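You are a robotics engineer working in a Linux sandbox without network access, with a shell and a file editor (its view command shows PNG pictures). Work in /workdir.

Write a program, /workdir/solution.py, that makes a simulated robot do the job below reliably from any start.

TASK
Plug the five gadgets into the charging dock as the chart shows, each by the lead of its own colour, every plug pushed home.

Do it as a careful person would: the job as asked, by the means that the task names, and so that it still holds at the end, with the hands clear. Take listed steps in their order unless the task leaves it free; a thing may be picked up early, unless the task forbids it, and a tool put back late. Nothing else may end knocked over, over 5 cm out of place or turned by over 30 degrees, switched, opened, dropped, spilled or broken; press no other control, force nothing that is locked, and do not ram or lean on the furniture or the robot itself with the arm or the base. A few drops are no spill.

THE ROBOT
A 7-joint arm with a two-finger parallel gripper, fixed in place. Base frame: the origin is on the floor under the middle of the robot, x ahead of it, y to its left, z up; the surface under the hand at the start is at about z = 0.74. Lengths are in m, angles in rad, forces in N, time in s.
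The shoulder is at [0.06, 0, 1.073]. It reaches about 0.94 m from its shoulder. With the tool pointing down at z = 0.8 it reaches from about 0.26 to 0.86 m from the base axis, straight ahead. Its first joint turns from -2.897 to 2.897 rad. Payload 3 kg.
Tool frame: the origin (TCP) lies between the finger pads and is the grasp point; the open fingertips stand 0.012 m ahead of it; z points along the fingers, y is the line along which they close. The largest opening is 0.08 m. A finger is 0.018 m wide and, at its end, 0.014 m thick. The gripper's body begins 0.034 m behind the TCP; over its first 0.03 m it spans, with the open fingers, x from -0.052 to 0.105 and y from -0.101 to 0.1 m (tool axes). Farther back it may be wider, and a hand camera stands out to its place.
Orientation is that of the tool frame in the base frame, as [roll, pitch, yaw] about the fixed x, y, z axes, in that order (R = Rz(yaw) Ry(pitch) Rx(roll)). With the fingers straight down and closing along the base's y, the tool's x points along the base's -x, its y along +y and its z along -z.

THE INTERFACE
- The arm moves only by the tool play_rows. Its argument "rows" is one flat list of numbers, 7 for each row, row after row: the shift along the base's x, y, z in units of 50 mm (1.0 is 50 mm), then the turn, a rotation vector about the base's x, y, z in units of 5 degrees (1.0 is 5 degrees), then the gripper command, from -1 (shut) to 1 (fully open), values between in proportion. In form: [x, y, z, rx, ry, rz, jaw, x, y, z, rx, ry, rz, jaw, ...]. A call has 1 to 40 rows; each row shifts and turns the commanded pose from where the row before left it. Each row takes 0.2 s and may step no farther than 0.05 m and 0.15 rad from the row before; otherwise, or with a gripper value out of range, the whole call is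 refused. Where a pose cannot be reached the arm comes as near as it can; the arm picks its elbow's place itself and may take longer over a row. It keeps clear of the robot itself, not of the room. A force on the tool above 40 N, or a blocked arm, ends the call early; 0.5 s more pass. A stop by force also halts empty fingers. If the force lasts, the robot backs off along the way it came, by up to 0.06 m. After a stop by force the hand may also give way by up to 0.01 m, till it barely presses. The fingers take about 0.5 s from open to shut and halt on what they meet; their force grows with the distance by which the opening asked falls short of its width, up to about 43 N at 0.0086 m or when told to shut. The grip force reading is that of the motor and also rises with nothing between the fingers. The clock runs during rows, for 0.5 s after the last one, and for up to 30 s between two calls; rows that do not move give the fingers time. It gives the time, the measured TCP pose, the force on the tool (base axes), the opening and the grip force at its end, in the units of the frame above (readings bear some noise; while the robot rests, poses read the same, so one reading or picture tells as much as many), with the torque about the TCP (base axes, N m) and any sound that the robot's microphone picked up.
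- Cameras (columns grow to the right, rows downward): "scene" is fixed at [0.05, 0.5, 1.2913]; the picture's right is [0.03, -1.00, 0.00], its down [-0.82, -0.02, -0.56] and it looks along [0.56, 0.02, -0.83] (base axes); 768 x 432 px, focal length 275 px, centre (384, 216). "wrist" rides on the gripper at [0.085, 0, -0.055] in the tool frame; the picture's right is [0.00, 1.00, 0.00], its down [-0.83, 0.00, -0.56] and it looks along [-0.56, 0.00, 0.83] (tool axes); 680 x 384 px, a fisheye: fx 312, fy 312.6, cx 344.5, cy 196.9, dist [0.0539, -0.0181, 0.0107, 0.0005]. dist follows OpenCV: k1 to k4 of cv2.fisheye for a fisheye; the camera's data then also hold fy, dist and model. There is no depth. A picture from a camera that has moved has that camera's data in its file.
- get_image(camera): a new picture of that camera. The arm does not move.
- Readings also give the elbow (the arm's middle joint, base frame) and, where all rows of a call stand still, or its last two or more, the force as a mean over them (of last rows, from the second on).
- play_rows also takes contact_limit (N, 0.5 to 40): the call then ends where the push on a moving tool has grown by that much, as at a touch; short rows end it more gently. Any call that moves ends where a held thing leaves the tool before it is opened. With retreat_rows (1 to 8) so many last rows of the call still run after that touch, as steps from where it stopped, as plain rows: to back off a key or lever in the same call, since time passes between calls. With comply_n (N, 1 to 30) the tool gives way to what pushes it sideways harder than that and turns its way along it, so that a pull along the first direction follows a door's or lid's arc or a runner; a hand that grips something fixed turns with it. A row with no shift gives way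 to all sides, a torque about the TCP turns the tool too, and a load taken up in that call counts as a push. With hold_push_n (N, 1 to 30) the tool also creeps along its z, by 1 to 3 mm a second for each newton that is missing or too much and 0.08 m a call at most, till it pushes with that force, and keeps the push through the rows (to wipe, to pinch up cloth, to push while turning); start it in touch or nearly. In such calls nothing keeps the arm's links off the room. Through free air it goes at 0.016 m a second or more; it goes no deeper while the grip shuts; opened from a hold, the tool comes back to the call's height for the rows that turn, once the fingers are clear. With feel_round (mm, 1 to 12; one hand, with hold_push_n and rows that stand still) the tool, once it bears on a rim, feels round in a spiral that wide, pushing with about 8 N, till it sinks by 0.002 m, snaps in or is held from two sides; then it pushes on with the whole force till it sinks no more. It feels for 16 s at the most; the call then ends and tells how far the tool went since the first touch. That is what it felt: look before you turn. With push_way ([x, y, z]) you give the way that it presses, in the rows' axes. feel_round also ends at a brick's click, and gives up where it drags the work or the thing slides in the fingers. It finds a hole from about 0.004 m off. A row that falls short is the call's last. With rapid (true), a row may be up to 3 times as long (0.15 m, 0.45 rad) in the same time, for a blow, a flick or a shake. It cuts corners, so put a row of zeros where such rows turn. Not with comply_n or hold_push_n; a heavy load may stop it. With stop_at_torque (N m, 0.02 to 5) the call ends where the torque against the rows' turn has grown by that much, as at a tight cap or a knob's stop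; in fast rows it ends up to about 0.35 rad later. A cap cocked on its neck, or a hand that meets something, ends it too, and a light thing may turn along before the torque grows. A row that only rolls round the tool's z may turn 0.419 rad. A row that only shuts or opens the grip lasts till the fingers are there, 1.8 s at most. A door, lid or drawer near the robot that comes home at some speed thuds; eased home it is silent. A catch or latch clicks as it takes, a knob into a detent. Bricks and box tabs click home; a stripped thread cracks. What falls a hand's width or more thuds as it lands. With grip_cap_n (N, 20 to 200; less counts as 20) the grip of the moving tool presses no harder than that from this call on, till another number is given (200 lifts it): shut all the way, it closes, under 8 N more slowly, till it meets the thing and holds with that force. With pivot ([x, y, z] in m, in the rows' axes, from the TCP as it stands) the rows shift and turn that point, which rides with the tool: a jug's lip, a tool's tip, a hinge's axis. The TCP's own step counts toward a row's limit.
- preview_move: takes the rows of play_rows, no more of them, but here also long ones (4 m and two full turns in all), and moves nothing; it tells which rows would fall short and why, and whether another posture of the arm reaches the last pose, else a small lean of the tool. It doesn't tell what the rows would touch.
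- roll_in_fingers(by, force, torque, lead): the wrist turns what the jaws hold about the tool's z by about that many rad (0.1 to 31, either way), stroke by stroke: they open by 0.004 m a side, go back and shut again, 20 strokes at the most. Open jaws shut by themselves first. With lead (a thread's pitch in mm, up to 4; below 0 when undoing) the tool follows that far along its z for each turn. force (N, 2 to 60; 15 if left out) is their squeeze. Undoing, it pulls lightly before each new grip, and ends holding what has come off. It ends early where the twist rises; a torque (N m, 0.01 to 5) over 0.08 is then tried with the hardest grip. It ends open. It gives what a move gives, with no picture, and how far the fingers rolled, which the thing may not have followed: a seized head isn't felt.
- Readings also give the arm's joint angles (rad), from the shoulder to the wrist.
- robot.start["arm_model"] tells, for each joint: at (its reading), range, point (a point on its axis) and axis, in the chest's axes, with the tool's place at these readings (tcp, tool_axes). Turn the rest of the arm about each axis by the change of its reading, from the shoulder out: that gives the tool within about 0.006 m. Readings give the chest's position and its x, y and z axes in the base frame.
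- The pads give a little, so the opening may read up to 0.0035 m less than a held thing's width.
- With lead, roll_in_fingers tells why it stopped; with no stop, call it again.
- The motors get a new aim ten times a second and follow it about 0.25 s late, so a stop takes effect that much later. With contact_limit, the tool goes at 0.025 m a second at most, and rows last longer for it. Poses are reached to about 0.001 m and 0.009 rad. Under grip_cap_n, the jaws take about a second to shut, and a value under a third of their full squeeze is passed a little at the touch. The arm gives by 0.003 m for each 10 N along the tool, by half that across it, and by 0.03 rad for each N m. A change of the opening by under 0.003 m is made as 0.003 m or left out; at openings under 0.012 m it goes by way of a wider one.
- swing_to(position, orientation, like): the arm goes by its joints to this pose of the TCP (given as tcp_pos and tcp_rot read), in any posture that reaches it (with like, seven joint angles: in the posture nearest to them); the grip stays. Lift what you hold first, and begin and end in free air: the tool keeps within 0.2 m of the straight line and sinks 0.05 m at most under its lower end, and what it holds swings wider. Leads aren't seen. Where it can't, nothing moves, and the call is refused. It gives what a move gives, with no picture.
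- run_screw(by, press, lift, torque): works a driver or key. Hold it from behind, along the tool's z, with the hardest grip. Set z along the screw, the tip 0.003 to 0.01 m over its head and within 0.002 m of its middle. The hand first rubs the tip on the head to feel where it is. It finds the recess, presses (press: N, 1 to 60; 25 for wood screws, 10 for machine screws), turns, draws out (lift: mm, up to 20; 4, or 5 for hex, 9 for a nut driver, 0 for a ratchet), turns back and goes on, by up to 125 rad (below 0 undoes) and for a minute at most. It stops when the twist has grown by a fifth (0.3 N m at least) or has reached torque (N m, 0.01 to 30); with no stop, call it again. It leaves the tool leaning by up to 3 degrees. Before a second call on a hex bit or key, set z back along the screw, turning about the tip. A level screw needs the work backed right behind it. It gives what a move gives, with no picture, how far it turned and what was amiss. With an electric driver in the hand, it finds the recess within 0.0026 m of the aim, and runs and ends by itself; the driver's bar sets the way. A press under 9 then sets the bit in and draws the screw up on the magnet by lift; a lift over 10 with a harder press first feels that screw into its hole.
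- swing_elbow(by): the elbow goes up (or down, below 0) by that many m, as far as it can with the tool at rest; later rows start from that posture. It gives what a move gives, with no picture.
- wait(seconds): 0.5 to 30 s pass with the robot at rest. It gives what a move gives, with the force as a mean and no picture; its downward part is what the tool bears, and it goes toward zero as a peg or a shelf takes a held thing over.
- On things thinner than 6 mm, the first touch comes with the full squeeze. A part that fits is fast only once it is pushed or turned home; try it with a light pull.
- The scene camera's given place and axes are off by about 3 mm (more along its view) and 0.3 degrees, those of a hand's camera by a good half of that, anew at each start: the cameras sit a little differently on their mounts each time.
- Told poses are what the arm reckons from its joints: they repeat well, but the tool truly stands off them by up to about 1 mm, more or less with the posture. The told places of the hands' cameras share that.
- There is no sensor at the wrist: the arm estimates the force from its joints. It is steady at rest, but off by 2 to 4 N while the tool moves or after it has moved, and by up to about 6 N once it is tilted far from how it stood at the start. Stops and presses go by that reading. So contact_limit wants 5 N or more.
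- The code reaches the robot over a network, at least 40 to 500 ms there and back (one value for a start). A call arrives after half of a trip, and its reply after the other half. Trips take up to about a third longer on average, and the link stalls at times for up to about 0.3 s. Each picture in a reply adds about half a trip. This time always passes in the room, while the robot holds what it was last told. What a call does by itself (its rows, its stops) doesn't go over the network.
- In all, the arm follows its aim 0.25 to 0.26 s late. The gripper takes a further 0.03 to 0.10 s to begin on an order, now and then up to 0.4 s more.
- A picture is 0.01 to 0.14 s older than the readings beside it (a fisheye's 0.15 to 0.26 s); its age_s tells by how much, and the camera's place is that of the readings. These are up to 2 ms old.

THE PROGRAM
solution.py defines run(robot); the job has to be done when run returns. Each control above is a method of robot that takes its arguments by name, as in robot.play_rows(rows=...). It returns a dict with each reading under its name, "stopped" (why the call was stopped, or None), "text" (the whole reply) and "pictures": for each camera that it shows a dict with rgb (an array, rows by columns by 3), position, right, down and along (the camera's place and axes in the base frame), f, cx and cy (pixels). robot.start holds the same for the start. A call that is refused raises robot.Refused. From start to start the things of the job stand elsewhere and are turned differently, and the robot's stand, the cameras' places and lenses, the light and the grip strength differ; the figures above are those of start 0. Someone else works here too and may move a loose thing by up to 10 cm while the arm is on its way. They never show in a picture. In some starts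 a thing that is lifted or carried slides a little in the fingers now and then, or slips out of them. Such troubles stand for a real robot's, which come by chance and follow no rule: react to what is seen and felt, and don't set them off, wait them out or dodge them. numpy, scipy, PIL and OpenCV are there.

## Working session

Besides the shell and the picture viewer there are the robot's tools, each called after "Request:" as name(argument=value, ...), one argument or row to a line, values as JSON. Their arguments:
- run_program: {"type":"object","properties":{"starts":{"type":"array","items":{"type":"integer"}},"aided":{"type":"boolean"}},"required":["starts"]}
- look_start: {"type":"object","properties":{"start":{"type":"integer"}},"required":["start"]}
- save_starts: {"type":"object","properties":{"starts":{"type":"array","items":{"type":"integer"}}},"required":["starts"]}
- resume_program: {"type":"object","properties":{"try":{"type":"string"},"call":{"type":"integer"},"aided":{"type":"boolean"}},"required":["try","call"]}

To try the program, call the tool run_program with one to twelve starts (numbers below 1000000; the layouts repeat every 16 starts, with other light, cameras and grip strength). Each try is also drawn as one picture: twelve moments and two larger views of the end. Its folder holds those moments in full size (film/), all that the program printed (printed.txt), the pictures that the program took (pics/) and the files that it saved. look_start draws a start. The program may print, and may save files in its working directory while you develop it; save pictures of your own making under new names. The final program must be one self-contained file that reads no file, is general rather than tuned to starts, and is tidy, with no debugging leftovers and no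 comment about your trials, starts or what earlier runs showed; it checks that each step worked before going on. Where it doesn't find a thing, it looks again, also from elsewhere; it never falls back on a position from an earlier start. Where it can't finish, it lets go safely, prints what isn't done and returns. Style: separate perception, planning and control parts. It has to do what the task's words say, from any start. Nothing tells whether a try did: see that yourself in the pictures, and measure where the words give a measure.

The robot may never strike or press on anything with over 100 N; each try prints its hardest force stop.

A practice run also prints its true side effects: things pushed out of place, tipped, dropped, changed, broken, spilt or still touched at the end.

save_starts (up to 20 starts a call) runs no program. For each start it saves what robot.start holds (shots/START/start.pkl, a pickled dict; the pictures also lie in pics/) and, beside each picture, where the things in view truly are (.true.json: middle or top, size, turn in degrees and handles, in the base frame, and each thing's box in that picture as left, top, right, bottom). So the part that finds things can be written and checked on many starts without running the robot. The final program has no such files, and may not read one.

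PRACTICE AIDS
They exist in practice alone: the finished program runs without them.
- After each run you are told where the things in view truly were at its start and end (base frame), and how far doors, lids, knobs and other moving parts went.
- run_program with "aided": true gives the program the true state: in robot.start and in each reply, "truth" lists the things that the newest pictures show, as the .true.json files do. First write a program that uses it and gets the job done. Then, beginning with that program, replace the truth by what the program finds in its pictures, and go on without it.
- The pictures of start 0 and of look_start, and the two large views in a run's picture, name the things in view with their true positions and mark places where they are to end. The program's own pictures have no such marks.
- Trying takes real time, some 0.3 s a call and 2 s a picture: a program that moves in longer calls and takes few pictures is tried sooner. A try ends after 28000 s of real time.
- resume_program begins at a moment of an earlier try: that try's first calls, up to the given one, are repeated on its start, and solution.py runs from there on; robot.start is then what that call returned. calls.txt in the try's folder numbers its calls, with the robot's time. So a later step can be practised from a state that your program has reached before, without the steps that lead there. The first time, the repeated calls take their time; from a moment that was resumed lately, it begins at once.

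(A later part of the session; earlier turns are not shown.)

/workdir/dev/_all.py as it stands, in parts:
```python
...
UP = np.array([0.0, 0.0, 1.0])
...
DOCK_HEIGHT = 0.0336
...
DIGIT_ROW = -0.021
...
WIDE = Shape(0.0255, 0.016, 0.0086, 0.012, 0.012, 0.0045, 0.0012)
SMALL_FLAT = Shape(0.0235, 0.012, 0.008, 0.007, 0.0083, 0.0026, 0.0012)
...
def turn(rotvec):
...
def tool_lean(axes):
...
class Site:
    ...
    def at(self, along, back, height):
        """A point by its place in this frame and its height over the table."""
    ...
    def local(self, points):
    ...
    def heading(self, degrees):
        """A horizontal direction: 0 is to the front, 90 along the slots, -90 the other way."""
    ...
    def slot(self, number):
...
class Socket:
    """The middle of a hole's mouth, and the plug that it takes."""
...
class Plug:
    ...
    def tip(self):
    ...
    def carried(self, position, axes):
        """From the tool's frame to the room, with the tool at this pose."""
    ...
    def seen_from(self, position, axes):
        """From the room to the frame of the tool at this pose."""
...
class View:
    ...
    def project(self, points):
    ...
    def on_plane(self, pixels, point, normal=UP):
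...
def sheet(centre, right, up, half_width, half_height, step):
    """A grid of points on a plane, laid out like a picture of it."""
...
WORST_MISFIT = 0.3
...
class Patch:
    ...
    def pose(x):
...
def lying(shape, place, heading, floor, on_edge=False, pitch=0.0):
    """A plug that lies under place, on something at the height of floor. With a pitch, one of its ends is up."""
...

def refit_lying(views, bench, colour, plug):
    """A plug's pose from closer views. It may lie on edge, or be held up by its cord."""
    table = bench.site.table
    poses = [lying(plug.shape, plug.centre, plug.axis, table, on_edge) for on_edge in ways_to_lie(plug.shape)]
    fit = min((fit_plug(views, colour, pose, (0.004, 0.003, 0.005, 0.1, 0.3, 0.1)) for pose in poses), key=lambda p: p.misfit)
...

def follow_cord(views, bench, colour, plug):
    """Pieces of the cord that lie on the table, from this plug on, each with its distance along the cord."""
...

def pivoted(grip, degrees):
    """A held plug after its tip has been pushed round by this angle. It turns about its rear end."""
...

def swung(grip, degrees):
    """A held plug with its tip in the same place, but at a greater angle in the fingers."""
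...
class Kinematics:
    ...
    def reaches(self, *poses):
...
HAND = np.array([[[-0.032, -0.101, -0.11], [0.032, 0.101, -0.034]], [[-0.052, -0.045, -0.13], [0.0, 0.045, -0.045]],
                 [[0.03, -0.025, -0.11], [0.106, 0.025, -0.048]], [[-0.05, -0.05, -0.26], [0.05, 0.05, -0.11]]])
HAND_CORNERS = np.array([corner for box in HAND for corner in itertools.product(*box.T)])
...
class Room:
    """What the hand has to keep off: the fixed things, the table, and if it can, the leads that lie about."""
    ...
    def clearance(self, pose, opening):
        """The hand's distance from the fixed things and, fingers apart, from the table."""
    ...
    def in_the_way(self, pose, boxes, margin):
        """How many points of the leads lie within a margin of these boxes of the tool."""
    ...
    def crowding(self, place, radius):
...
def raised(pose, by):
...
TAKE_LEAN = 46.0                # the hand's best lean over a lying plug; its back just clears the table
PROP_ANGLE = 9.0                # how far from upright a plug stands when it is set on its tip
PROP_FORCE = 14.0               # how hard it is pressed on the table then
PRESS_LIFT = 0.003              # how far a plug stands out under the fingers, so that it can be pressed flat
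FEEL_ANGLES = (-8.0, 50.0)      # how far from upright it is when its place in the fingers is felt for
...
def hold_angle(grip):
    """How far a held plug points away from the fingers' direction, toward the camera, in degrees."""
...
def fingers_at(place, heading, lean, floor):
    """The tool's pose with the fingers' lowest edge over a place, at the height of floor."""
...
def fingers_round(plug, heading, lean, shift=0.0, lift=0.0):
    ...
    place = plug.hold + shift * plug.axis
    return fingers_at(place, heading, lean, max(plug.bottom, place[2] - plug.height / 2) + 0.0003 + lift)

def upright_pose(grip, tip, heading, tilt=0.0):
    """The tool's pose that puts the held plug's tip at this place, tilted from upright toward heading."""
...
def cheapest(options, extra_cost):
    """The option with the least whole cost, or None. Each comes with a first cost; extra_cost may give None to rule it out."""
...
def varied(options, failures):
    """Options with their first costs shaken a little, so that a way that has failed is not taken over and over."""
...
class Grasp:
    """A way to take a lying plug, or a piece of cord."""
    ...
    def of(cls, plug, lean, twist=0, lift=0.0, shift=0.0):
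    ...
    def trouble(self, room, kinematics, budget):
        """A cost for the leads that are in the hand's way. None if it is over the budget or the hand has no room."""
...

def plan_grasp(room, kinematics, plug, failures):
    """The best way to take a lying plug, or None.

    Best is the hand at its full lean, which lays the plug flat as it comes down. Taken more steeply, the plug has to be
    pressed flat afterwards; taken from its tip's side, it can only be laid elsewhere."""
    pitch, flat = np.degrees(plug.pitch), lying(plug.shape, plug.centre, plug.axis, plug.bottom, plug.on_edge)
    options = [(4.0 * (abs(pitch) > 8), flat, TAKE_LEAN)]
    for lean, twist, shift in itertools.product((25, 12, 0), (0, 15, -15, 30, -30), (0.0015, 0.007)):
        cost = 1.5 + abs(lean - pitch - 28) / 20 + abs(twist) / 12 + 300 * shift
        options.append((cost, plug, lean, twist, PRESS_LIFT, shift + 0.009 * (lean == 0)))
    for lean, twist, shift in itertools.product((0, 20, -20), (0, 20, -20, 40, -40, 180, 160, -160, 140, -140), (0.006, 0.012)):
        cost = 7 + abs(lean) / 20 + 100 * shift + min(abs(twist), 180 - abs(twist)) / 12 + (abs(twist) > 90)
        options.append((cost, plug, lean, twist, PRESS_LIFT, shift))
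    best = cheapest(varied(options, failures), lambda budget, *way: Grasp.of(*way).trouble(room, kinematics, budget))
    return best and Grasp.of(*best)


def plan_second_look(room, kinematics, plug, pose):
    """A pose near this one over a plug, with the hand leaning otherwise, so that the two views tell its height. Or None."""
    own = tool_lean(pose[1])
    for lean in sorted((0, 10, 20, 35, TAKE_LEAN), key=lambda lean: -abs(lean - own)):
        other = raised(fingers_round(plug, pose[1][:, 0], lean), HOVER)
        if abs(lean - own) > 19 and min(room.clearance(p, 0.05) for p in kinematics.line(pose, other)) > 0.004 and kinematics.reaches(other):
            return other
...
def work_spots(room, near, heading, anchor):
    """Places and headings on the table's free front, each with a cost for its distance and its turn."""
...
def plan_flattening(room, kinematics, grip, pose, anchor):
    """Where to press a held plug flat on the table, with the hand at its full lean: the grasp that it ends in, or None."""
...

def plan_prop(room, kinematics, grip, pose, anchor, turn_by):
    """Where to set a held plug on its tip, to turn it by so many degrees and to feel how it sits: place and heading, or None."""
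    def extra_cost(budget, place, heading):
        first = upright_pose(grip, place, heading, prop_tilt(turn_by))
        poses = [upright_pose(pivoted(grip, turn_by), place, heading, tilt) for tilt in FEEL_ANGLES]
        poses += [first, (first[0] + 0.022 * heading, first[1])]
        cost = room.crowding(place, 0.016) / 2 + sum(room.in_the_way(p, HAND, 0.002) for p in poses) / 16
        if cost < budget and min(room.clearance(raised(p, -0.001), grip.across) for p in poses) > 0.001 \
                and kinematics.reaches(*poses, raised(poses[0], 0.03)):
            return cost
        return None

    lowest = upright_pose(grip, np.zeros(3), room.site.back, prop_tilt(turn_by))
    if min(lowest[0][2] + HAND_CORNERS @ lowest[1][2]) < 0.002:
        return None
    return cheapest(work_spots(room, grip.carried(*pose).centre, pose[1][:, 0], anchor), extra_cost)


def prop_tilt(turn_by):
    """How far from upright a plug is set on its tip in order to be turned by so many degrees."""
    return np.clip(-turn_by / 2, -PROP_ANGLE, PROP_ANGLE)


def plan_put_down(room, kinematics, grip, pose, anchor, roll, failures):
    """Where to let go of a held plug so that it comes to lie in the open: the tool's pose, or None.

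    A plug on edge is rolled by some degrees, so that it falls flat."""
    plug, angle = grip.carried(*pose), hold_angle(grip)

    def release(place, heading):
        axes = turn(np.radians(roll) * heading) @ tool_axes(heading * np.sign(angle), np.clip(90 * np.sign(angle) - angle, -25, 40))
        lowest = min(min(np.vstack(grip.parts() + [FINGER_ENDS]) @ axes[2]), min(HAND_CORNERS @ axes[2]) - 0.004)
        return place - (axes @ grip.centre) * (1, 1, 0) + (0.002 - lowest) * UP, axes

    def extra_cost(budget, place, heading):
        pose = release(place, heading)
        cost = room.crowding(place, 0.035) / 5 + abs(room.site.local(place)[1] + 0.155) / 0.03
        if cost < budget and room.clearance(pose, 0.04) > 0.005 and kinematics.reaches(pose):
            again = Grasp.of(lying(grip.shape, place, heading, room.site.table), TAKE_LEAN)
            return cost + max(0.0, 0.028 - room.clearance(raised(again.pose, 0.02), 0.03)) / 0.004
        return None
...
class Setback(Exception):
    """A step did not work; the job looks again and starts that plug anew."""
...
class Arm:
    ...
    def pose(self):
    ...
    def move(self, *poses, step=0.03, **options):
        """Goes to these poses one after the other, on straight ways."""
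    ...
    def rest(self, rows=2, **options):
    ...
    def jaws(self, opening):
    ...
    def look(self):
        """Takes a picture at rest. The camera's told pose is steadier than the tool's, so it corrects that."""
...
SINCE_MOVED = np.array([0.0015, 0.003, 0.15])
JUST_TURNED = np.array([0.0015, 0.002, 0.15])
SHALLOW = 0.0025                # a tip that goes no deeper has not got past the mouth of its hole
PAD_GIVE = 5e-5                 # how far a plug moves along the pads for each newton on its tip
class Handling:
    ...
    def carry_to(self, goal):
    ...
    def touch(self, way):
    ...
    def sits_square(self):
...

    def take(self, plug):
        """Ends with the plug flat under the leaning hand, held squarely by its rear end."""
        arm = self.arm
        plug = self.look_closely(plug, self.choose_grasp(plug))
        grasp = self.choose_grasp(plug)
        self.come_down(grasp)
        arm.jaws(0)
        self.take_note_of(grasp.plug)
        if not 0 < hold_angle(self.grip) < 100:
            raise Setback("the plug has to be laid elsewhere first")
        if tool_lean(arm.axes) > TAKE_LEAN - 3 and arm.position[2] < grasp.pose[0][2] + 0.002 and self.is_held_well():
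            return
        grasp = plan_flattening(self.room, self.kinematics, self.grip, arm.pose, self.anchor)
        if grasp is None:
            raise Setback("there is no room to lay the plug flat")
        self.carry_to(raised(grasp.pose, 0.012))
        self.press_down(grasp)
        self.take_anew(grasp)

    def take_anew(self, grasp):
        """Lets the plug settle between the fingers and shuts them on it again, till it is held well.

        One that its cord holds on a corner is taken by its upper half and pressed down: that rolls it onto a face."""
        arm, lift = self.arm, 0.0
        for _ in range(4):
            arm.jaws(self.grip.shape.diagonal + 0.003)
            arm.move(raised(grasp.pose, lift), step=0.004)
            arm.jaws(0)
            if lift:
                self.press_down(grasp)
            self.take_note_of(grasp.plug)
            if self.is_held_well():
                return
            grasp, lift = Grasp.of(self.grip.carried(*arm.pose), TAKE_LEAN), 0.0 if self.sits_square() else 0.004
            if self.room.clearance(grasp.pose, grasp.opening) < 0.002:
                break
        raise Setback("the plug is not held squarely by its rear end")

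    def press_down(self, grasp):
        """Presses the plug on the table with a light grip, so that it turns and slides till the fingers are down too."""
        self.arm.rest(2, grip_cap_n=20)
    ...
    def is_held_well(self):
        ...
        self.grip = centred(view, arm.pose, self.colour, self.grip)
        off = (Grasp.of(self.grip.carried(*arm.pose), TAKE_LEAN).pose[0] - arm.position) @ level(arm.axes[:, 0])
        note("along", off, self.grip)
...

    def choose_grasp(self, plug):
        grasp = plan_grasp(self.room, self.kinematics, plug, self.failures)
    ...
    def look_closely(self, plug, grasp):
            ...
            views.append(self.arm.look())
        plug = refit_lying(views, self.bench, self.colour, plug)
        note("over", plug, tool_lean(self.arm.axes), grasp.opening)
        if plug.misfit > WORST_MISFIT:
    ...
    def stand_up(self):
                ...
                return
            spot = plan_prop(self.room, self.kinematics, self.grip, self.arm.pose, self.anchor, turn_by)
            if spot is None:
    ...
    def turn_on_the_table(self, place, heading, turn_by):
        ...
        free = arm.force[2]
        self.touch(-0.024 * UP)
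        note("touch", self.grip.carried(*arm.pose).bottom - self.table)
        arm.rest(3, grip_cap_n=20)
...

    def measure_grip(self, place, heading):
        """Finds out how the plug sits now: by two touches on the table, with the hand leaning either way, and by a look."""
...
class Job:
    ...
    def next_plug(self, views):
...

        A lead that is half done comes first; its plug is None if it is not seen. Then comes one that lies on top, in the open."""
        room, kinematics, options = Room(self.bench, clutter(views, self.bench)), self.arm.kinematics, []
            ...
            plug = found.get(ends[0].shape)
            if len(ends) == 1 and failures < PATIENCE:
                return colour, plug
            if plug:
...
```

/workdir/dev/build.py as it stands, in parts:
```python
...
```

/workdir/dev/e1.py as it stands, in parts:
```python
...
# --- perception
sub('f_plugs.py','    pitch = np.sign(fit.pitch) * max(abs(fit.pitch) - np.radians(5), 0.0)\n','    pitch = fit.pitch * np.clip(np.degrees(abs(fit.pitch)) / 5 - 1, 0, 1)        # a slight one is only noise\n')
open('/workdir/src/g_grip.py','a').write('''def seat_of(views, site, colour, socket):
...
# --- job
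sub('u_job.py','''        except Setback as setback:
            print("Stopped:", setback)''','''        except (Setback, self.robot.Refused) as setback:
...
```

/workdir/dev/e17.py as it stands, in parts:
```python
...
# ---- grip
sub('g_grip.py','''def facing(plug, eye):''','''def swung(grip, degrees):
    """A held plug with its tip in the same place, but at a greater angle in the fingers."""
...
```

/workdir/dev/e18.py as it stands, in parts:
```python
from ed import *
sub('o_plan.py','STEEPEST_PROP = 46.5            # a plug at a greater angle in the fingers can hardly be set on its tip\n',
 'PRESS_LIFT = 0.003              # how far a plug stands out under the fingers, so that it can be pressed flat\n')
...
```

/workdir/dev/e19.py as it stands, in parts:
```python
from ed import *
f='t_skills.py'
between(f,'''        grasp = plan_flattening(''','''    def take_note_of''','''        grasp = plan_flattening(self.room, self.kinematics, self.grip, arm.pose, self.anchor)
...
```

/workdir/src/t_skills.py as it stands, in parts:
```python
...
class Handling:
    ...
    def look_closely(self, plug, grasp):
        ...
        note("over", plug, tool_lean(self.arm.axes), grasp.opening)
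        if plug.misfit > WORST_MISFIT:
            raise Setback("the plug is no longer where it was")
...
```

```bash
cd /workdir/dev; ./sl 045 95 125 170; echo; ./sl 045 226 250 170;  echo; ./sl 046 100 128 170; echo; ./sl 046 227 256 170
```

```text
[97 p16] down -0.7mm 11.86 21.5mm
[98 p16] shut s a=60.2 yaw=0.0 hold[-8.9 -0. 10.5] tip[15.1 0. 24.3] 11.86 10.9mm 38.90
[101 p16] pressed 3.0mm [-6.4 -8.9 31.2] 11.4mm
[102 p16] shut s a=44.0 yaw=-0.1 hold[-5.1 0. 10.4] tip[14.2 -0. 30.4] 46.01 11.4mm 38.80
[104 p17] truth hold~ [0.9 -0.9 13.7] site [-19.9 -167.4 6.1] tilt 99 yaw -122.00 lean 46.01
[104 p17] along -0.0mm s a=44.0 yaw=-0.1 hold[-6.2 -0.2 9.3] tip[13.1 -0.2 29.3]
[106 p17] touch -1.9mm
[111 p17] stroked [4.6 6. 11.8]
[113 p17] stroked [6.1 5.8 13.3]
[114 p17] stroked [4.8 3.7 13.2]
[123 p18] truth hold~ [-1.9 -1.4 14. ] site [-39.1 -135.6 18.1] tilt 68 yaw 47.00 lean 24.01
[123 p18] expected s a=26.0 yaw=-0.1 hold[-7.1 -0.2 9.9] tip[5.1 -0.2 34.9]
[123 p18] pivoted s a=41.4 yaw=-0.1 hold[-6.8 -0.2 7.7] tip[11.5 -0.2 28.5] 11.5mm [-0.1 0.2 -0.2 -1. ]

[227 p32] down -0.3mm 24.98 26.8mm
[228 p32] shut s a=56.0 yaw=-0.2 hold[-9.9 0. 10.2] tip[13.1 -0.1 25.7] 24.98 11.2mm 38.60
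[231 p32] pressed 1.4mm [-5.4 -6.3 23.8] 11.5mm
[232 p32] shut s a=44.3 yaw=-0.2 hold[-6.2 0. 11.4] tip[13.2 -0.1 31.3] 45.67 11.2mm 38.40
[234 p33] truth hold~ [0.7 -1.2 15.6] site [21.1 -168.8 6.1] tilt 102 yaw 61.00 lean 45.78
[234 p33] along 1.4mm s a=44.3 yaw=-0.2 hold[-6.2 -0.2 11.4] tip[13.2 -0.3 31.2]
[236 p33] touch -2.2mm
[241 p33] stroked [5.3 3.9 12.9]
[242 p33] stroked [6.1 4.3 12.1]
[243 p33] stroked [7.2 4. 12.6]
[249 p33] SETBACK nothing was touched
[250 p34] truth hold~ [0.3 -1. 14. ] site [23.9 -157.5 7.1] tilt 84 yaw -150.00 lean 23.84

[100 p5] shut s a=61.3 yaw=-0.0 hold[-9.2 0. 10.3] tip[15.1 -0. 23.6] 12.09 11.2mm 38.90
[103 p5] pressed 0.9mm [-3.8 -4.7 17.3] 11.8mm
[106 p5] shut s a=43.9 yaw=0.3 hold[-5.8 -0. 11.3] tip[13.5 0.1 31.3] 46.12 11.4mm 38.90
[108 p6] truth hold~ [-1.1 -0.6 14.6] site [-20.7 -166.7 5.1] tilt 96 yaw -126.00 lean 46.12
[108 p6] along 0.0mm s a=43.9 yaw=0.3 hold[-7. -0.2 10.1] tip[12.3 -0.1 30.1]
[110 p6] touch -1.6mm
[115 p6] stroked [3. 2.5 11.9]
[117 p6] stroked [1.1 1.5 13.6]
[118 p6] stroked [0.4 0.7 13.1]
[127 p7] truth hold~ [-4.9 -1.5 14.2] site [-39.8 -133.5 21.1] tilt 60 yaw 45.00 lean 24.29
[127 p7] expected s a=26.0 yaw=0.3 hold[-7.8 -0.2 10.7] tip[4.3 -0.1 35.6]
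[127 p7] pivoted s a=34.3 yaw=0.3 hold[-8.8 -0.3 8.4] tip[6.8 -0.2 31.4] 11.5mm [-0.2 -0.7 -0.6 -1.2]

[227 p19] shut s a=55.4 yaw=-0.0 hold[-9.6 0. 9.9] tip[13.3 -0. 25.6] 24.92 11.2mm 39.00
[230 p19] pressed 0.1mm [-2.2 -3.2 19.3] 12.0mm
[233 p19] shut s a=44.2 yaw=-0.0 hold[-5.6 0. 10.2] tip[13.7 -0. 30. ] 45.78 11.5mm 39.00
[235 p20] truth hold~ [-1.7 -1. 12.6] site [-39.1 -145.5 5.1] tilt 95 yaw 34.00 lean 45.78
[235 p20] along -1.6mm s a=44.2 yaw=-0.0 hold[-7.4 -0.2 8.3] tip[11.9 -0.2 28.2]
[237 p20] touch -1.3mm
[242 p20] stroked [4.2 3.9 11.7]
[244 p20] stroked [4.1 1.9 13.1]
[245 p20] stroked [3.4 1.5 12.4]
[254 p21] truth hold~ [-4.3 -1.8 12.1] site [-38.4 -113.7 21.1] tilt 61 yaw -135.00 lean 24.06
[254 p21] expected s a=26.0 yaw=-0.0 hold[-8.3 -0.2 8.9] tip[3.8 -0.2 33.9]
[254 p21] pivoted s a=36.2 yaw=-0.0 hold[-8.8 -0.3 6.7] tip[7.6 -0.3 29.1] 11.5mm [-0.1 -0.1 -0.3 -1. ]
```

```bash
cd /workdir/dev; cat > e20.py <<'E'
from ed import *
between('g_grip.py','def pivoted(','def swung(','''def pinch(grip):
    """Where the pads bear on a held plug's side: the middle and the area of that patch."""
    side = sheet(grip.centre, grip.axis, grip.axes[:, 2], grip.shape.length / 2, grip.height / 2, 0.0005).reshape(-1, 3)
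    inside = np.clip(np.minimum(0.009 - np.abs(side[:, 0]), 0.012 - side[:, 2]) / 0.0005 + 0.5, 1e-6, 1)
    return inside @ side / inside.sum(), inside.mean() * grip.shape.length * grip.height


def pivot_of(grip):
    """The point about which a held plug turns when its tip is pushed round."""
    return pinch(grip)[0] - 0.004 * grip.axis


def pivoted(grip, degrees):
    """A held plug after its tip has been pushed round by this angle."""
    swing, pivot = turn([0, np.radians(degrees), 0]), pivot_of(grip)
    return replace(grip, centre=pivot + swing @ (grip.centre - pivot), axes=swing @ grip.axes)


''')
between('o_plan.py','def plan_prop(','def plan_put_down(','''def plan_prop(room, kinematics, grip, pose, anchor, turn_by):
    """Where to set a held plug on its tip in order to turn it by so many degrees: place, heading and tilt, or None.

    The farther the hand can lean back, the less the tip skids. On the dock's top the camera leaves more room for that."""
    site, near = room.site, grip.carried(*pose).centre
    on_the_dock = [(np.linalg.norm((place - near)[:2]) / 0.08 + abs(degrees) / 60 + 5 * (anchor is None), place, site.heading(degrees))
                   for place in (site.at(along, DIGIT_ROW, DOCK_HEIGHT) for along in np.arange(-0.075, 0.076, 0.015))
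                   for degrees in range(-60, 91, 15)]
    options = []
    for against in PROP_ANGLES:
        tilt = -np.sign(turn_by) * against
        position, axes = upright_pose(pivoted(grip, turn_by), np.zeros(3), site.back, tilt + turn_by)
        headroom = min(position[2] + HAND_CORNERS @ axes[2])
        spots = on_the_dock * int(headroom > -DOCK_HEIGHT) + (work_spots(room, near, pose[1][:, 0], anchor) if headroom > 0 else [])
        options += [(cost + against / 2.5, place, heading, tilt) for cost, place, heading in spots]

    def extra_cost(budget, place, heading, tilt):
        poses = [upright_pose(pivoted(grip, by), place, heading, tilt + by) for by in (0, turn_by)]
        return standing_cost(room, kinematics, grip, place, poses, budget)

    return cheapest(options, extra_cost)


def plan_feeling(room, kinematics, grip, pose, anchor):
    """Where on the table to feel how a held plug sits: place and heading, or None."""
    def extra_cost(budget, place, heading):
        return standing_cost(room, kinematics, grip, place, [upright_pose(grip, place, heading, tilt) for tilt in FEEL_ANGLES], budget)

    return cheapest(work_spots(room, grip.carried(*pose).tip, pose[1][:, 0], anchor), extra_cost)


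def standing_cost(room, kinematics, grip, place, poses, budget):
    """A cost for the leads near a plug that stands at this place. None if it is over the budget or the hand has no room."""
    cost = room.crowding(place, 0.016) / 2 + sum(room.in_the_way(pose, HAND, 0.002) for pose in poses) / 10
    if cost < budget and min(room.clearance(raised(pose, -0.001), grip.across) for pose in poses) > 0.001 \\
            and kinematics.reaches(*poses, raised(poses[0], 0.03)):
        return cost
    return None


''')
sub('o_plan.py','''PROP_ANGLE = 9.0                # how far from upright a plug stands when it is set on its tip
''','''PROP_ANGLES = (-5, 0, 4, 9)     # how far a plug on its tip may stand against the way that it is to be turned
STEEPEST_HOLD = 63.0            # the greatest angle in the fingers from which a plug can be stood on its tip
''')
E
python3 e20.py; cat > t41.py <<'E'
from lib import *
import _all,time
_all.note=lambda *a:None
hd=lambda s,x: round(np.degrees(np.arctan2(x@s.along,-x@s.back)))
for lay in (0,1,2,3,10,13,15):
  b,k=fake(lay); s=b.site; b.seated=[Socket(s.slot(i),WIDE) for i in range(1,6)]; room=Room(b)
  out=[]
  for a in (44,50,56,60,64):
    t=time.time()
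    g=mkgrip('s',a,[-7.5,0,9]); pose=upright_pose(g,s.at(0,-0.115,0),s.heading(10),70)
    sp=plan_prop(room,k,g,pose,s.slot(3),26-a)
    out.append('%d:%s %.1fs'%(a,sp and '%s hd%d t%d'%((s.local(sp[0])*1000).round().astype(int),hd(s,sp[1]),sp[2]),time.time()-t))
  print(lay,' | '.join(out))
for a,h in ((44,[-6,0,9.3]),(44,[-4.3,0,11]),(58,[-10,0,10]),(58,[-8,0,8])):
  for kind in 'Ws':
    g=mkgrip(kind,a,h); m,ar=pinch(g); print(kind,a,h,m*1000,ar*1e6,(g.centre-m)@g.axis*1000,pivoted(g,26-a).hold*1000)
E
python3 t41.py
```

```text
0 44:[-30 -21  34] hd-15 t-5 0.4s | 50:[-45 -21  34] hd-15 t0 0.3s | 56:[ 30 -21  34] hd30 t4 0.5s | 60:[-45 -21  34] hd-15 t9 0.3s | 64:None 0.0s
1 44:[  0 -21  34] hd45 t-5 0.7s | 50:[  0 -21  34] hd45 t0 0.6s | 56:[  0 -21  34] hd45 t4 0.6s | 60:[ 45 -21  34] hd45 t9 0.6s | 64:None 0.0s
2 44:[ 45 -21  34] hd-15 t-5 0.4s | 50:[ 60 -21  34] hd-15 t0 0.4s | 56:[  0 -21  34] hd45 t4 0.6s | 60:[ 45 -21  34] hd45 t9 0.6s | 64:None 0.0s
3 44:[  0 -21  34] hd-15 t-5 0.2s | 50:[  0 -21  34] hd-15 t0 0.1s | 56:[  0 -21  34] hd-15 t4 0.1s | 60:[  0 -21  34] hd-15 t9 0.1s | 64:None 0.0s
10 44:[  0 -21  34] hd45 t-5 0.7s | 50:[  0 -21  34] hd45 t0 0.5s | 56:[  0 -21  34] hd45 t4 0.6s | 60:[ 45 -21  34] hd45 t9 0.7s | 64:None 0.0s
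13 44:[  0 -21  34] hd30 t-5 0.5s | 50:[  0 -21  34] hd30 t0 0.4s | 56:[  0 -21  34] hd30 t4 0.4s | 60:[  0 -21  34] hd30 t9 0.4s | 64:None 0.0s
15 44:[  0 -21  34] hd30 t-5 0.5s | 50:[  0 -21  34] hd30 t0 0.4s | 56:[  0 -21  34] hd30 t4 0.6s | 60:[  0 -21  34] hd30 t9 0.6s | 64:None 0.0s
W 44 [-6, 0, 9.3] [-4.2956  0.      8.8487] 56.706261607862885 8.140662507510749 [-7.0812  0.      9.469 ]
s 44 [-6, 0, 9.3] [-4.4912  0.      9.1227] 48.930373697077826 8.079416949235023 [-7.0061  0.      9.5429]
W 44 [-4.3, 0, 11] [-3.4669  0.      9.6271] 43.169044595777514 9.408832176017883 [-5.7086  0.     11.3932]
s 44 [-4.3, 0, 11] [-3.5725  0.      9.8966] 35.44791695881421 9.288337581419706 [-5.6305  0.     11.439 ]
W 58 [-10, 0, 10] [-5.2833  0.      9.683 ] 35.280508415911726 5.168002678379504 [-11.09     0.       8.9279]
s 58 [-10, 0, 10] [-5.6002  0.      9.8788] 29.495726341807195 5.333013739049439 [-11.0344   0.       9.1255]
W 58 [-8, 0, 8] [-3.5396  0.      8.6058] 75.6439510219248 4.896326934463921 [-8.6399  0.      7.2039]
s 58 [-8, 0, 8] [-3.8437  0.      8.8148] 66.84153197500027 5.0435282390475855 [-8.5754  0.      7.3968]
```

```bash
cd /workdir/dev; ./sl 044_start29 1019 1045 150; ./sl 044_start31 856 882 150; python3 last.py 044_start29 2 166 168 174 175; cp a.png b.png; python3 last.py 044_start31 2 134 136 ; python3 -c "
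import cv2,numpy as np
a=cv2.imread('a.png');b=cv2.imread('b.png');cv2.imwrite('a.png',np.vstack([b,a]))"
```

```text
[1019 p166] next blue WE [-4.1 -166.2 7.9] hd58 p0 m0.05
[1025 p168] over W [-7.1 -161.9 7.1] hd59 p12 m0.63 46.07 25.3mm
[1025 p168] SETBACK the plug is no longer where it was
[1037 p172] next blue WE [-2.1 -161. 8. ] hd72 p0 m0.04
[1043 p174] over WE [-3.6 -159.8 13.1] hd67 p27 m0.43 46.04 25.3mm
[1043 p174] SETBACK the plug is no longer where it was
[856 p134] next red r [-7.3 -159.6 5. ] hd17 p-0 m0.12
[862 p136] over r [-8.7 -160.1 10.6] hd23 p23 m0.52 12.11 29.9mm
[862 p136] SETBACK the plug is no longer where it was
[874 p140] next red r [-7.3 -159.5 5. ] hd17 p-0 m0.11
[880 p142] over r [-8.5 -160.2 11.2] hd22 p25 m0.53 12.25 29.9mm
[880 p142] SETBACK the plug is no longer where it was
```

View /workdir/dev/a.png

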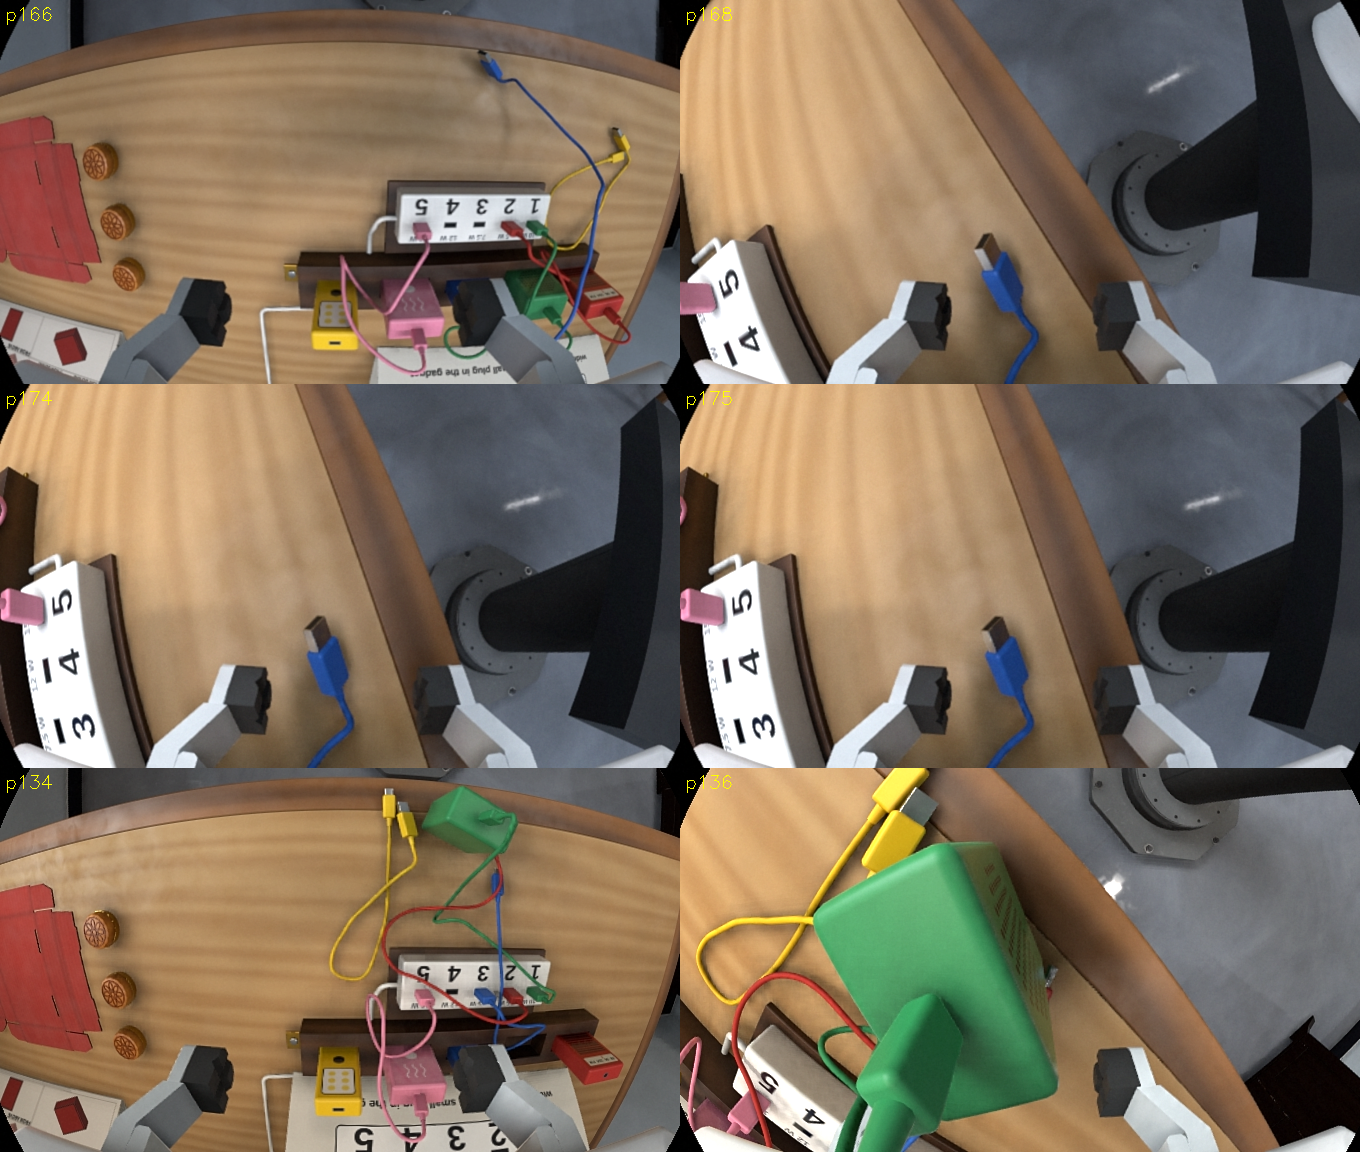

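```bash
cd /workdir/dev; cat > e21.py <<'E'
from ed import *
sub('o_plan.py','STEEPEST_HOLD = 63.0 ','STEEPEST_HOLD = 61.0 ')
between('o_plan.py','def plan_grasp(','def plan_second_look(','''def plan_grasp(room, kinematics, plug, failures):
    """The best way to take a lying plug, or None.

    Best is a hand that leans far. Taken too steeply, the plug has to be pressed flat afterwards; taken from its tip's
    side, it can only be laid elsewhere."""
    options = []
    for lean, twist in itertools.product((TAKE_LEAN, 38, 31, 24, 18, 12, 6, 0), (0, 15, -15, 30, -30)):
        give = np.clip((TAKE_LEAN - lean) / 34, 0, 1)         # a leaning hand presses down a cord that holds its plug up
        laid = lying(plug.shape, plug.centre, plug.axis, plug.bottom, plug.on_edge, max(plug.pitch, give * plug.pitch))
        angle, cost = 90 - lean + np.degrees(laid.pitch), abs(twist) / 10 + 15 * (laid.pitch - plug.pitch) ** 2
        if angle < STEEPEST_HOLD - 1:
            options.append((cost + max(0.0, angle - 45) / 8, laid, lean, twist, 0.0015 * max(-1.0, laid.pitch / 0.3), 0.0))
        else:
            options += [(cost + 3 + angle / 60 + 300 * shift, laid, lean, twist, PRESS_LIFT, shift + 0.009 * (lean == 0))
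                        for shift in (0.0015, 0.007)]
    for lean, twist, shift in itertools.product((0, 20, -20), (0, 20, -20, 40, -40, 180, 160, -160, 140, -140), (0.006, 0.012)):
        cost = 9 + abs(lean) / 20 + 100 * shift + min(abs(twist), 180 - abs(twist)) / 12 + (abs(twist) > 90)
        options.append((cost, plug, lean, twist, PRESS_LIFT, shift))
    best = cheapest(varied(options, failures), lambda budget, *way: Grasp.of(*way).trouble(room, kinematics, budget))
    return best and Grasp.of(*best)


''')
sub('o_plan.py','''    return fingers_at(place, heading, lean, max(plug.bottom, place[2] - plug.height / 2) + 0.0003 + lift)''',
 '''    underside = max(plug.bottom, place[2] - plug.height / 2)
    return fingers_at(place, heading, lean, max(plug.bottom, underside + lift) + 0.0003)''')
sub('o_plan.py','0.0015 * max(-1.0, laid.pitch / 0.3), 0.0))','-0.0015, 0.0))')
between('t_skills.py','    def take(self','    def press_down(','''    def take(self, plug):
        """Ends with the plug held squarely by its rear end, at an angle from which it can be stood on its tip."""
        arm = self.arm
        plug = self.look_closely(plug, self.choose_grasp(plug))
        grasp = self.choose_grasp(plug)
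        self.come_down(grasp)
        arm.jaws(0)
        self.take_note_of(grasp.plug)
        if not 0 < hold_angle(self.grip) < 100:
            raise Setback("the plug has to be laid elsewhere first")
        if hold_angle(self.grip) < STEEPEST_HOLD and arm.position[2] < grasp.pose[0][2] + 0.002 and self.is_held_well():
            return
        grasp = plan_flattening(self.room, self.kinematics, self.grip, arm.pose, self.anchor)
        if grasp is None:
            raise Setback("there is no room to lay the plug flat")
        self.carry_to(raised(grasp.pose, 0.012))
        self.take_anew(grasp)

    def take_anew(self, grasp):
        """Presses the held plug on the table with the hand at its full lean and, till it is held well, shuts on it again.

        One that its cord holds on a corner is taken by its upper half and pressed down: that rolls it onto a face."""
        arm, pressing = self.arm, True
        for _ in range(4):
            if pressing:
                self.press_down(grasp)
            self.take_note_of(lying(self.grip.shape, grasp.plug.centre, grasp.plug.axis, self.table, self.grip.on_edge,
                                    PRESSED_PITCH * pressing))
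            if self.is_held_well():
                return
            plug, pressing = self.grip.carried(*arm.pose), not self.sits_square()
            grasp = Grasp.of(lying(plug.shape, plug.centre, plug.axis, self.table, plug.on_edge), TAKE_LEAN)
            if self.room.clearance(grasp.pose, grasp.opening) < 0.002:
                break
            arm.jaws(plug.shape.diagonal + 0.003)
            arm.move(raised(grasp.pose, PRESS_LIFT * pressing), step=0.004)
            arm.jaws(0)
        raise Setback("the plug is not held squarely by its rear end")

''')
between('t_skills.py','''        off = (Grasp.of(self.grip.carried''','    def choose_grasp(','''        middle, area = pinch(self.grip)
        behind = (self.grip.centre - middle) @ self.grip.axis
        note("along", behind, int(area * 1e6), self.grip)
        return self.sits_square() and area > 28e-6 and behind > (0.0045 if self.grip.shape == WIDE else 0.002)

''')
sub('t_skills.py','''SHALLOW = 0.0025 ''','''PRESSED_PITCH = 0.16            # how far a plug's tip rises when it is pressed on the table by its rear end
SHALLOW = 0.0025 ''')
between('t_skills.py','''            spot = plan_prop(''','''    def measure_grip(''','''            self.turn_on_its_tip(turn_by)
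            self.measure_grip()
        raise Setback("the plug would not turn in the fingers")

    def turn_on_its_tip(self, turn_by):
        """Presses the plug's tip on something flat and, with a light grip, moves the hand on over it."""
        arm, spot = self.arm, plan_prop(self.room, self.kinematics, self.grip, self.arm.pose, self.anchor, turn_by)
        if spot is None:
            raise Setback("there is no room to turn the plug, as it is held")
        place, heading, tilt = spot
        self.go_to_stand(place, heading, tilt)
        free = arm.force[2]
        self.touch(-0.024 * UP)
        note("prop", self.bench.site.local(place) * 1000, int(tilt), int(turn_by), "touch", -self.depth_in(place))
        arm.rest(3, grip_cap_n=20)
        lever = np.linalg.norm(self.grip.tip - pivot_of(self.grip))
        tilts = np.radians(np.linspace(tilt, tilt + turn_by, 2 + int(abs(turn_by) / 7)))
        steps = lever * (np.outer(-np.diff(np.sin(tilts)), heading) + np.outer(np.diff(np.cos(tilts)), UP))
        for step in steps - 0.0015 / len(steps) * np.sign(turn_by) * heading:
            for _ in range(4):
                if (missing := PROP_FORCE - (arm.force[2] - free)) > 2:
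                    arm.shift(-missing / 3000 * UP, step=0.002)
            arm.shift(step, step=0.002)
            note("stroked", arm.force - free * UP)
        arm.shift(0.014 * UP, step=0.008, grip_cap_n=200)
        self.grip = pivoted(self.grip, turn_by)
        self.check_grip()

    def go_to_stand(self, place, heading, tilt):
        """Brings the held plug's tip just over this place."""
        over = raised(upright_pose(self.grip, place, heading, tilt), 0.012)
        if np.linalg.norm(over[0] - self.arm.position) > 0.05:
            self.carry_to(over)
        self.arm.move(over)

''')
between('t_skills.py','''    def measure_grip(''','''            self.touch(-0.024 * UP)
            touches''','''    def measure_grip(self):
        """Finds out how the plug sits now: by two touches on the table, with the hand leaning either way, and by a look."""
        arm, touches = self.arm, []
        spot = plan_feeling(self.room, self.kinematics, self.grip, arm.pose, self.anchor)
        if spot is None:
            raise Setback("there is no room to feel how the plug sits")
        for tilt in FEEL_ANGLES:
            self.go_to_stand(*spot, tilt)
''')
sub('t_skills.py','JUST_TURNED = np.array([0.0015, 0.002, 0.15])','JUST_TURNED = np.array([0.002, 0.0025, 0.17])')
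# raised plugs
sub('t_skills.py','''        plug = refit_lying(views, self.bench, self.colour, plug)
''','''        plug = find_again(views, min(self.views, key=lambda view: np.linalg.norm(view.place - plug.centre)), self.bench, self.colour, plug)
''')
sub('f_plugs.py','''    poses = [lying(plug.shape, plug.centre, plug.axis, table, on_edge) for''','''    poses = [lying(plug.shape, plug.centre, plug.axis, floor, on_edge) for''')
sub('f_plugs.py','def refit_lying(views, bench, colour, plug):','def refit_lying(views, bench, colour, plug, floor):')
sub('f_plugs.py','''def follow_cord(''','''def find_again(views, far_view, bench, colour, plug):
    """A plug that was seen from afar, in closer views. If it is not on the table, it may hang in the far view's line of sight."""
    fit = refit_lying(views, bench, colour, plug, bench.site.table)
    for height in (0.015, 0.03):
        if fit.misfit > WORST_MISFIT:
            place = far_view.on_plane(far_view.project(plug.centre), plug.centre + height * UP)
            fit = refit_lying(views + [far_view], bench, colour, replace(plug, centre=place), bench.site.table + height)
    return fit


def follow_cord(''')
sub('u_job.py','''            if len(ends) == 1 and failures < PATIENCE:
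                return colour, plug''','''            if len(ends) == 1 and failures < PATIENCE:
                return colour, None if failures % 4 == 3 else plug''')
sub('u_job.py','''A lead that is half done comes first; its plug is None if it is not seen. Then comes one that lies on top, in the open."""''',
 '''A lead that is half done comes first; its plug is None if it is not seen or keeps failing. Then comes one that lies on
        top, in the open."""''')
E
python3 e21.py; cat ov.py; cat > t42.py <<'E'
from lib import *
import _all,time
_all.note=lambda *a:None
hd=lambda s,x: round(np.degrees(np.arctan2(x@s.along,-x@s.back)))
for lay in (1,3,15):
  b,k=fake(lay); s=b.site; b.seated=[Socket(s.slot(i),WIDE) for i in range(1,6)]; room=Room(b)
  for d,n,h,p in ((-0.016,-0.119,7,-16),(0,-0.123,3,-10),(-0.055,-0.111,-42,-19),(0.1,-0.1,9,-14),(0.128,-0.097,13,-8),(0.04,-0.115,19,-11),(0,-0.165,0,-17),(0.06,-0.124,10,-21),(0,-0.12,0,0)):
    t=time.time()
    pl=lying(SMALL_FLAT,s.at(d,n,0),s.heading(h),s.table,False,np.radians(p)); gr=plan_grasp(room,k,pl,0); g=gr.plug.seen_from(*gr.pose)
    m,ar=pinch(g)
    print(lay,d,n,h,p,'lean',round(tool_lean(gr.pose[1])),'tw',hd(s,gr.pose[1][:,0])-h,'a',round(hold_angle(g)),(g.hold*1000).round(1),int(ar*1e6),round((g.centre-m)@g.axis*1000,1),round(time.time()-t,1))
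st,b,lens,kin=state('044_start29',1019); P=rpics('044_start29')
pl=lying(WIDE,b.site.at(-0.0041,-0.1662,0),b.site.heading(58),b.site.table,True)
far=min([loadv(P[165],lens),loadv(P[166],lens)],key=lambda v:np.linalg.norm(v.place-pl.centre))
for views in ([167,168],):
  f=find_again([loadv(P[i],lens) for i in views],far,b,'blue',pl); print(b.site.local(f.centre),f.misfit,f.on_edge,np.degrees(f.pitch))
E
python3 t42.py
```

```text
"""ov.py RUN... : a line per attempt"""
import sys,re,glob
for run in sys.argv[1:]:
  for d in sorted(glob.glob(f'/workdir/runs/{run}*')):
    print('==',d.split('/')[-1]); cur=''
    for l in open(d+'/log.txt'):
        m=re.match(r'\[(\d+) t(\d+) p(\d+)\] +(\S+) ?(.*)',l)
        if not m: continue
        c,t,p,k,r=m.groups(); r=re.sub(r'\[ +','[',re.sub(r' +',' ',r)); r0=re.sub(r'(\d)\.\d*',r'\1',r)
        if k=='next':
            print(cur) if cur else 0; cur=f'{c}p{p} '+re.sub(r' m0$| p-?0','',re.sub(r' -?\d+ ?\]',']',r0))
        elif k=='over': cur+=' >'+' '.join(re.findall(r'^(\w+) .*? (p-?\d+)',r0)[0])
        elif k=='shut': cur+=' |%s %s'%(re.findall(r'a=(-?\d+)',r)[0],re.findall(r'([\d.]+)mm',r)[-1])
        elif k=='pressed': cur+=' P'
        elif k=='along': cur+='(%s)'%r.split('mm')[0]
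        elif k=='leaning': cur+='L'
        elif k=='down' and (x:=re.match(r'([\d.]+)mm',r)) and float(x[1])>1.2: cur+=' dn'+x[1]
        elif k=='pivoted': cur+=' ~'+re.findall(r'a=(-?\d+)',r)[0]
        elif k=='hover': taps=0; cur+=' H'
        elif k=='tap': cur+='.'
        elif k=='home': cur+=' HOME'+('' if 'True' in r else '(nosnap)')
        elif k=='SETBACK': cur+=f' !{c} '+r.replace('the ','')[:34]
        elif k=='STOP': cur+=' STOP'
        elif k in('JAM','THUD','SHORT','tow','pulled','laid','again','regrip','stuck'): cur+=' '+k
        elif k=='seat': pass
    print(cur)
1 -0.016 -0.119 7 -16 lean 24 tw 0 a 56 [-6.9 -0.   7.2] 80 5.3 0.1
1 0 -0.123 3 -10 lean 31 tw 0 a 55 [-6.3 -0.   7.5] 78 5.9 0.1
1 -0.055 -0.111 -42 -19 lean 18 tw 0 a 56 [-7.4 -0.   7.1] 81 4.8 0.1
1 0.1 -0.1 9 -14 lean 18 tw 0 a 60 [-10.1   0.   10.6] 25 5.4 0.3
1 0.128 -0.097 13 -8 lean 24 tw 0 a 61 [-10.   -0.   10.6] 25 5.4 0.3
1 0.04 -0.115 19 -11 lean 24 tw -15 a 59 [-6.9  0.   7.2] 89 4.7 0.2
1 0 -0.165 0 -17 lean 38 tw 0 a 48 [-5.8  0.   8. ] 67 7.0 0.0
1 0.06 -0.124 10 -21 lean 24 tw 0 a 52 [-6.9  0.   7.2] 75 5.7 0.0
1 0 -0.12 0 0 lean 31 tw 0 a 59 [-7.1  0.   8.8] 62 6.0 0.1
3 -0.016 -0.119 7 -16 lean 24 tw 0 a 56 [-6.9  0.   7.2] 80 5.3 0.1
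3 0 -0.123 3 -10 lean 31 tw 0 a 55 [-6.3 -0.   7.5] 78 5.9 0.1
3 -0.055 -0.111 -42 -19 lean 18 tw 0 a 56 [-7.4 -0.   7.1] 81 4.8 0.1
3 0.1 -0.1 9 -14 lean 18 tw 0 a 60 [-10.1   0.   10.6] 25 5.4 0.3
3 0.128 -0.097 13 -8 lean 24 tw 0 a 61 [-10.    0.   10.6] 25 5.4 0.3
3 0.04 -0.115 19 -11 lean 24 tw -15 a 59 [-6.9  0.   7.2] 89 4.7 0.2
3 0 -0.165 0 -17 lean 38 tw 0 a 48 [-5.8  0.   8. ] 67 7.0 0.0
3 0.06 -0.124 10 -21 lean 24 tw 0 a 52 [-6.9  0.   7.2] 75 5.7 0.0
3 0 -0.12 0 0 lean 31 tw 0 a 59 [-7.1  0.   8.8] 62 6.0 0.1
15 -0.016 -0.119 7 -16 lean 24 tw 0 a 56 [-6.9 -0.   7.2] 80 5.3 0.1
15 0 -0.123 3 -10 lean 31 tw 0 a 55 [-6.3 -0.   7.5] 78 5.9 0.1
15 -0.055 -0.111 -42 -19 lean 18 tw 0 a 56 [-7.4  0.   7.1] 81 4.8 0.1
15 0.1 -0.1 9 -14 lean 18 tw 0 a 60 [-10.1   0.   10.6] 25 5.4 0.3
15 0.128 -0.097 13 -8 lean 24 tw 0 a 61 [-10.    0.   10.6] 25 5.4 0.3
15 0.04 -0.115 19 -11 lean 24 tw -15 a 59 [-6.9  0.   7.2] 89 4.7 0.2
15 0 -0.165 0 -17 lean 38 tw 0 a 48 [-5.8  0.   8. ] 67 7.0 0.0
15 0.06 -0.124 10 -21 lean 24 tw 0 a 52 [-6.9 -0.   7.2] 75 5.7 0.0
15 0 -0.12 0 0 lean 31 tw 0 a 59 [-7.1  0.   8.8] 62 6.0 0.1
[-0.0189 -0.1606  0.0314] 0.8067118664875811 True 15.787383966668003
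```

```bash
cd /workdir/dev; cat > e22.py <<'E'
from ed import *
between('f_plugs.py','def find_again(','def follow_cord(','')
sub('f_plugs.py','''    poses = [lying(plug.shape, plug.centre, plug.axis, floor, on_edge) for''','''    poses = [lying(plug.shape, plug.centre, plug.axis, table, on_edge) for''')
sub('f_plugs.py','def refit_lying(views, bench, colour, plug, floor):','def refit_lying(views, bench, colour, plug):')
sub('t_skills.py','''        plug = find_again(views, min(self.views, key=lambda view: np.linalg.norm(view.place - plug.centre)), self.bench, self.colour, plug)
''','''        plug = refit_lying(views, self.bench, self.colour, plug)
''')
sub('t_skills.py','if plug.misfit > WORST_MISFIT:','if plug.misfit > WORST_MISFIT * (1 + min(self.failures, 3) / 2):')
E
python3 e22.py; sed -i "s/        elif k=='leaning'/        elif k=='prop': cur+=' %s%s'%('D' if ' 33.6]' in r or ' 34' in r.split(']')[0][-6:] else 'T',r.split(']')[1].split()[0])\n        elif k=='leaning'/" ov.py; python3 build.py 3 '../runs/045_start19/state80.pkl'
```

```text
(no output)
```

Request:
resume_program(
  try="045_start19",
  call=80,
  aided=true,
)

```text
start 19: the program ran to its end; ended at 427 s after 165 calls; force stops 0; side effects: none; picture: runs/047_start19/film.png
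truly, at the start (base frame, m): red lead middle [0.26, 0.772, 0.743]; wide red plug middle [0.338, 0.696, 0.745], turned 150.0 degrees; small red plug middle [0.365, 0.714, 0.745], turned -17.0 degrees; green lead middle [0.583, 0.291, 0.742]; wide green plug middle [0.488, 0.358, 0.744], turned 161.0 degrees; small green plug middle [0.519, 0.386, 0.744], turned 101.0 degrees; blue lead middle [0.213, 0.603, 0.742]; wide blue plug middle [0.284, 0.512, 0.744], turned 42.0 degrees; small blue plug middle [0.311, 0.544, 0.744], turned -42.0 degrees; pink lead middle [0.258, 0.699, 0.743]; wide pink plug middle [0.314, 0.591, 0.744], turned -14.0 degrees; small pink plug middle [0.339, 0.627, 0.744], turned -75.0 degrees; yellow lead middle [0.514, 0.407, 0.742]; wide yellow plug middle [0.41, 0.452, 0.744], turned 155.0 degrees; small yellow plug middle [0.451, 0.462, 0.744], turned 86.0 degrees; pocket torch middle [0.639, 0.517, 0.804], turned -45.0 degrees
truly, at the end (base frame, m): red lead middle [0.26, 0.772, 0.743]; wide red plug middle [0.338, 0.696, 0.745], turned 150.0 degrees; small red plug middle [0.365, 0.714, 0.745], turned -17.0 degrees; green lead middle [0.496, 0.676, 0.837]; wide green plug middle [0.425, 0.621, 0.786], turned 45.0 degrees; blue lead middle [0.442, 0.592, 0.805]; wide blue plug middle [0.473, 0.572, 0.785], turned 45.0 degrees; small blue plug middle [0.334, 0.485, 0.746], turned -49.0 degrees; pink lead middle [0.258, 0.699, 0.743]; wide pink plug middle [0.314, 0.591, 0.744], turned -14.0 degrees; small pink plug middle [0.339, 0.627, 0.744], turned -75.0 degrees; yellow lead middle [0.514, 0.407, 0.742]; wide yellow plug middle [0.411, 0.453, 0.744], turned 152.0 degrees; small yellow plug middle [0.451, 0.462, 0.744], turned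 96.0 degrees; music player middle [0.529, 0.628, 0.798], turned -45.0 degrees; pocket speaker middle [0.474, 0.683, 0.79], turned -45.0 degrees
Stopped: dev limit
Not done: the wide red plug is not in its socket.
Not done: the small red plug is not in its socket.
Not done: the small blue plug is not in its socket.
Not done: the wide pink plug is not in its socket.
Not done: the small pink plug is not in its socket.
Not done: the wide yellow plug is not in its socket.
Not done: the small yellow plug is not in its socket.
seated 3 attempts 4
```

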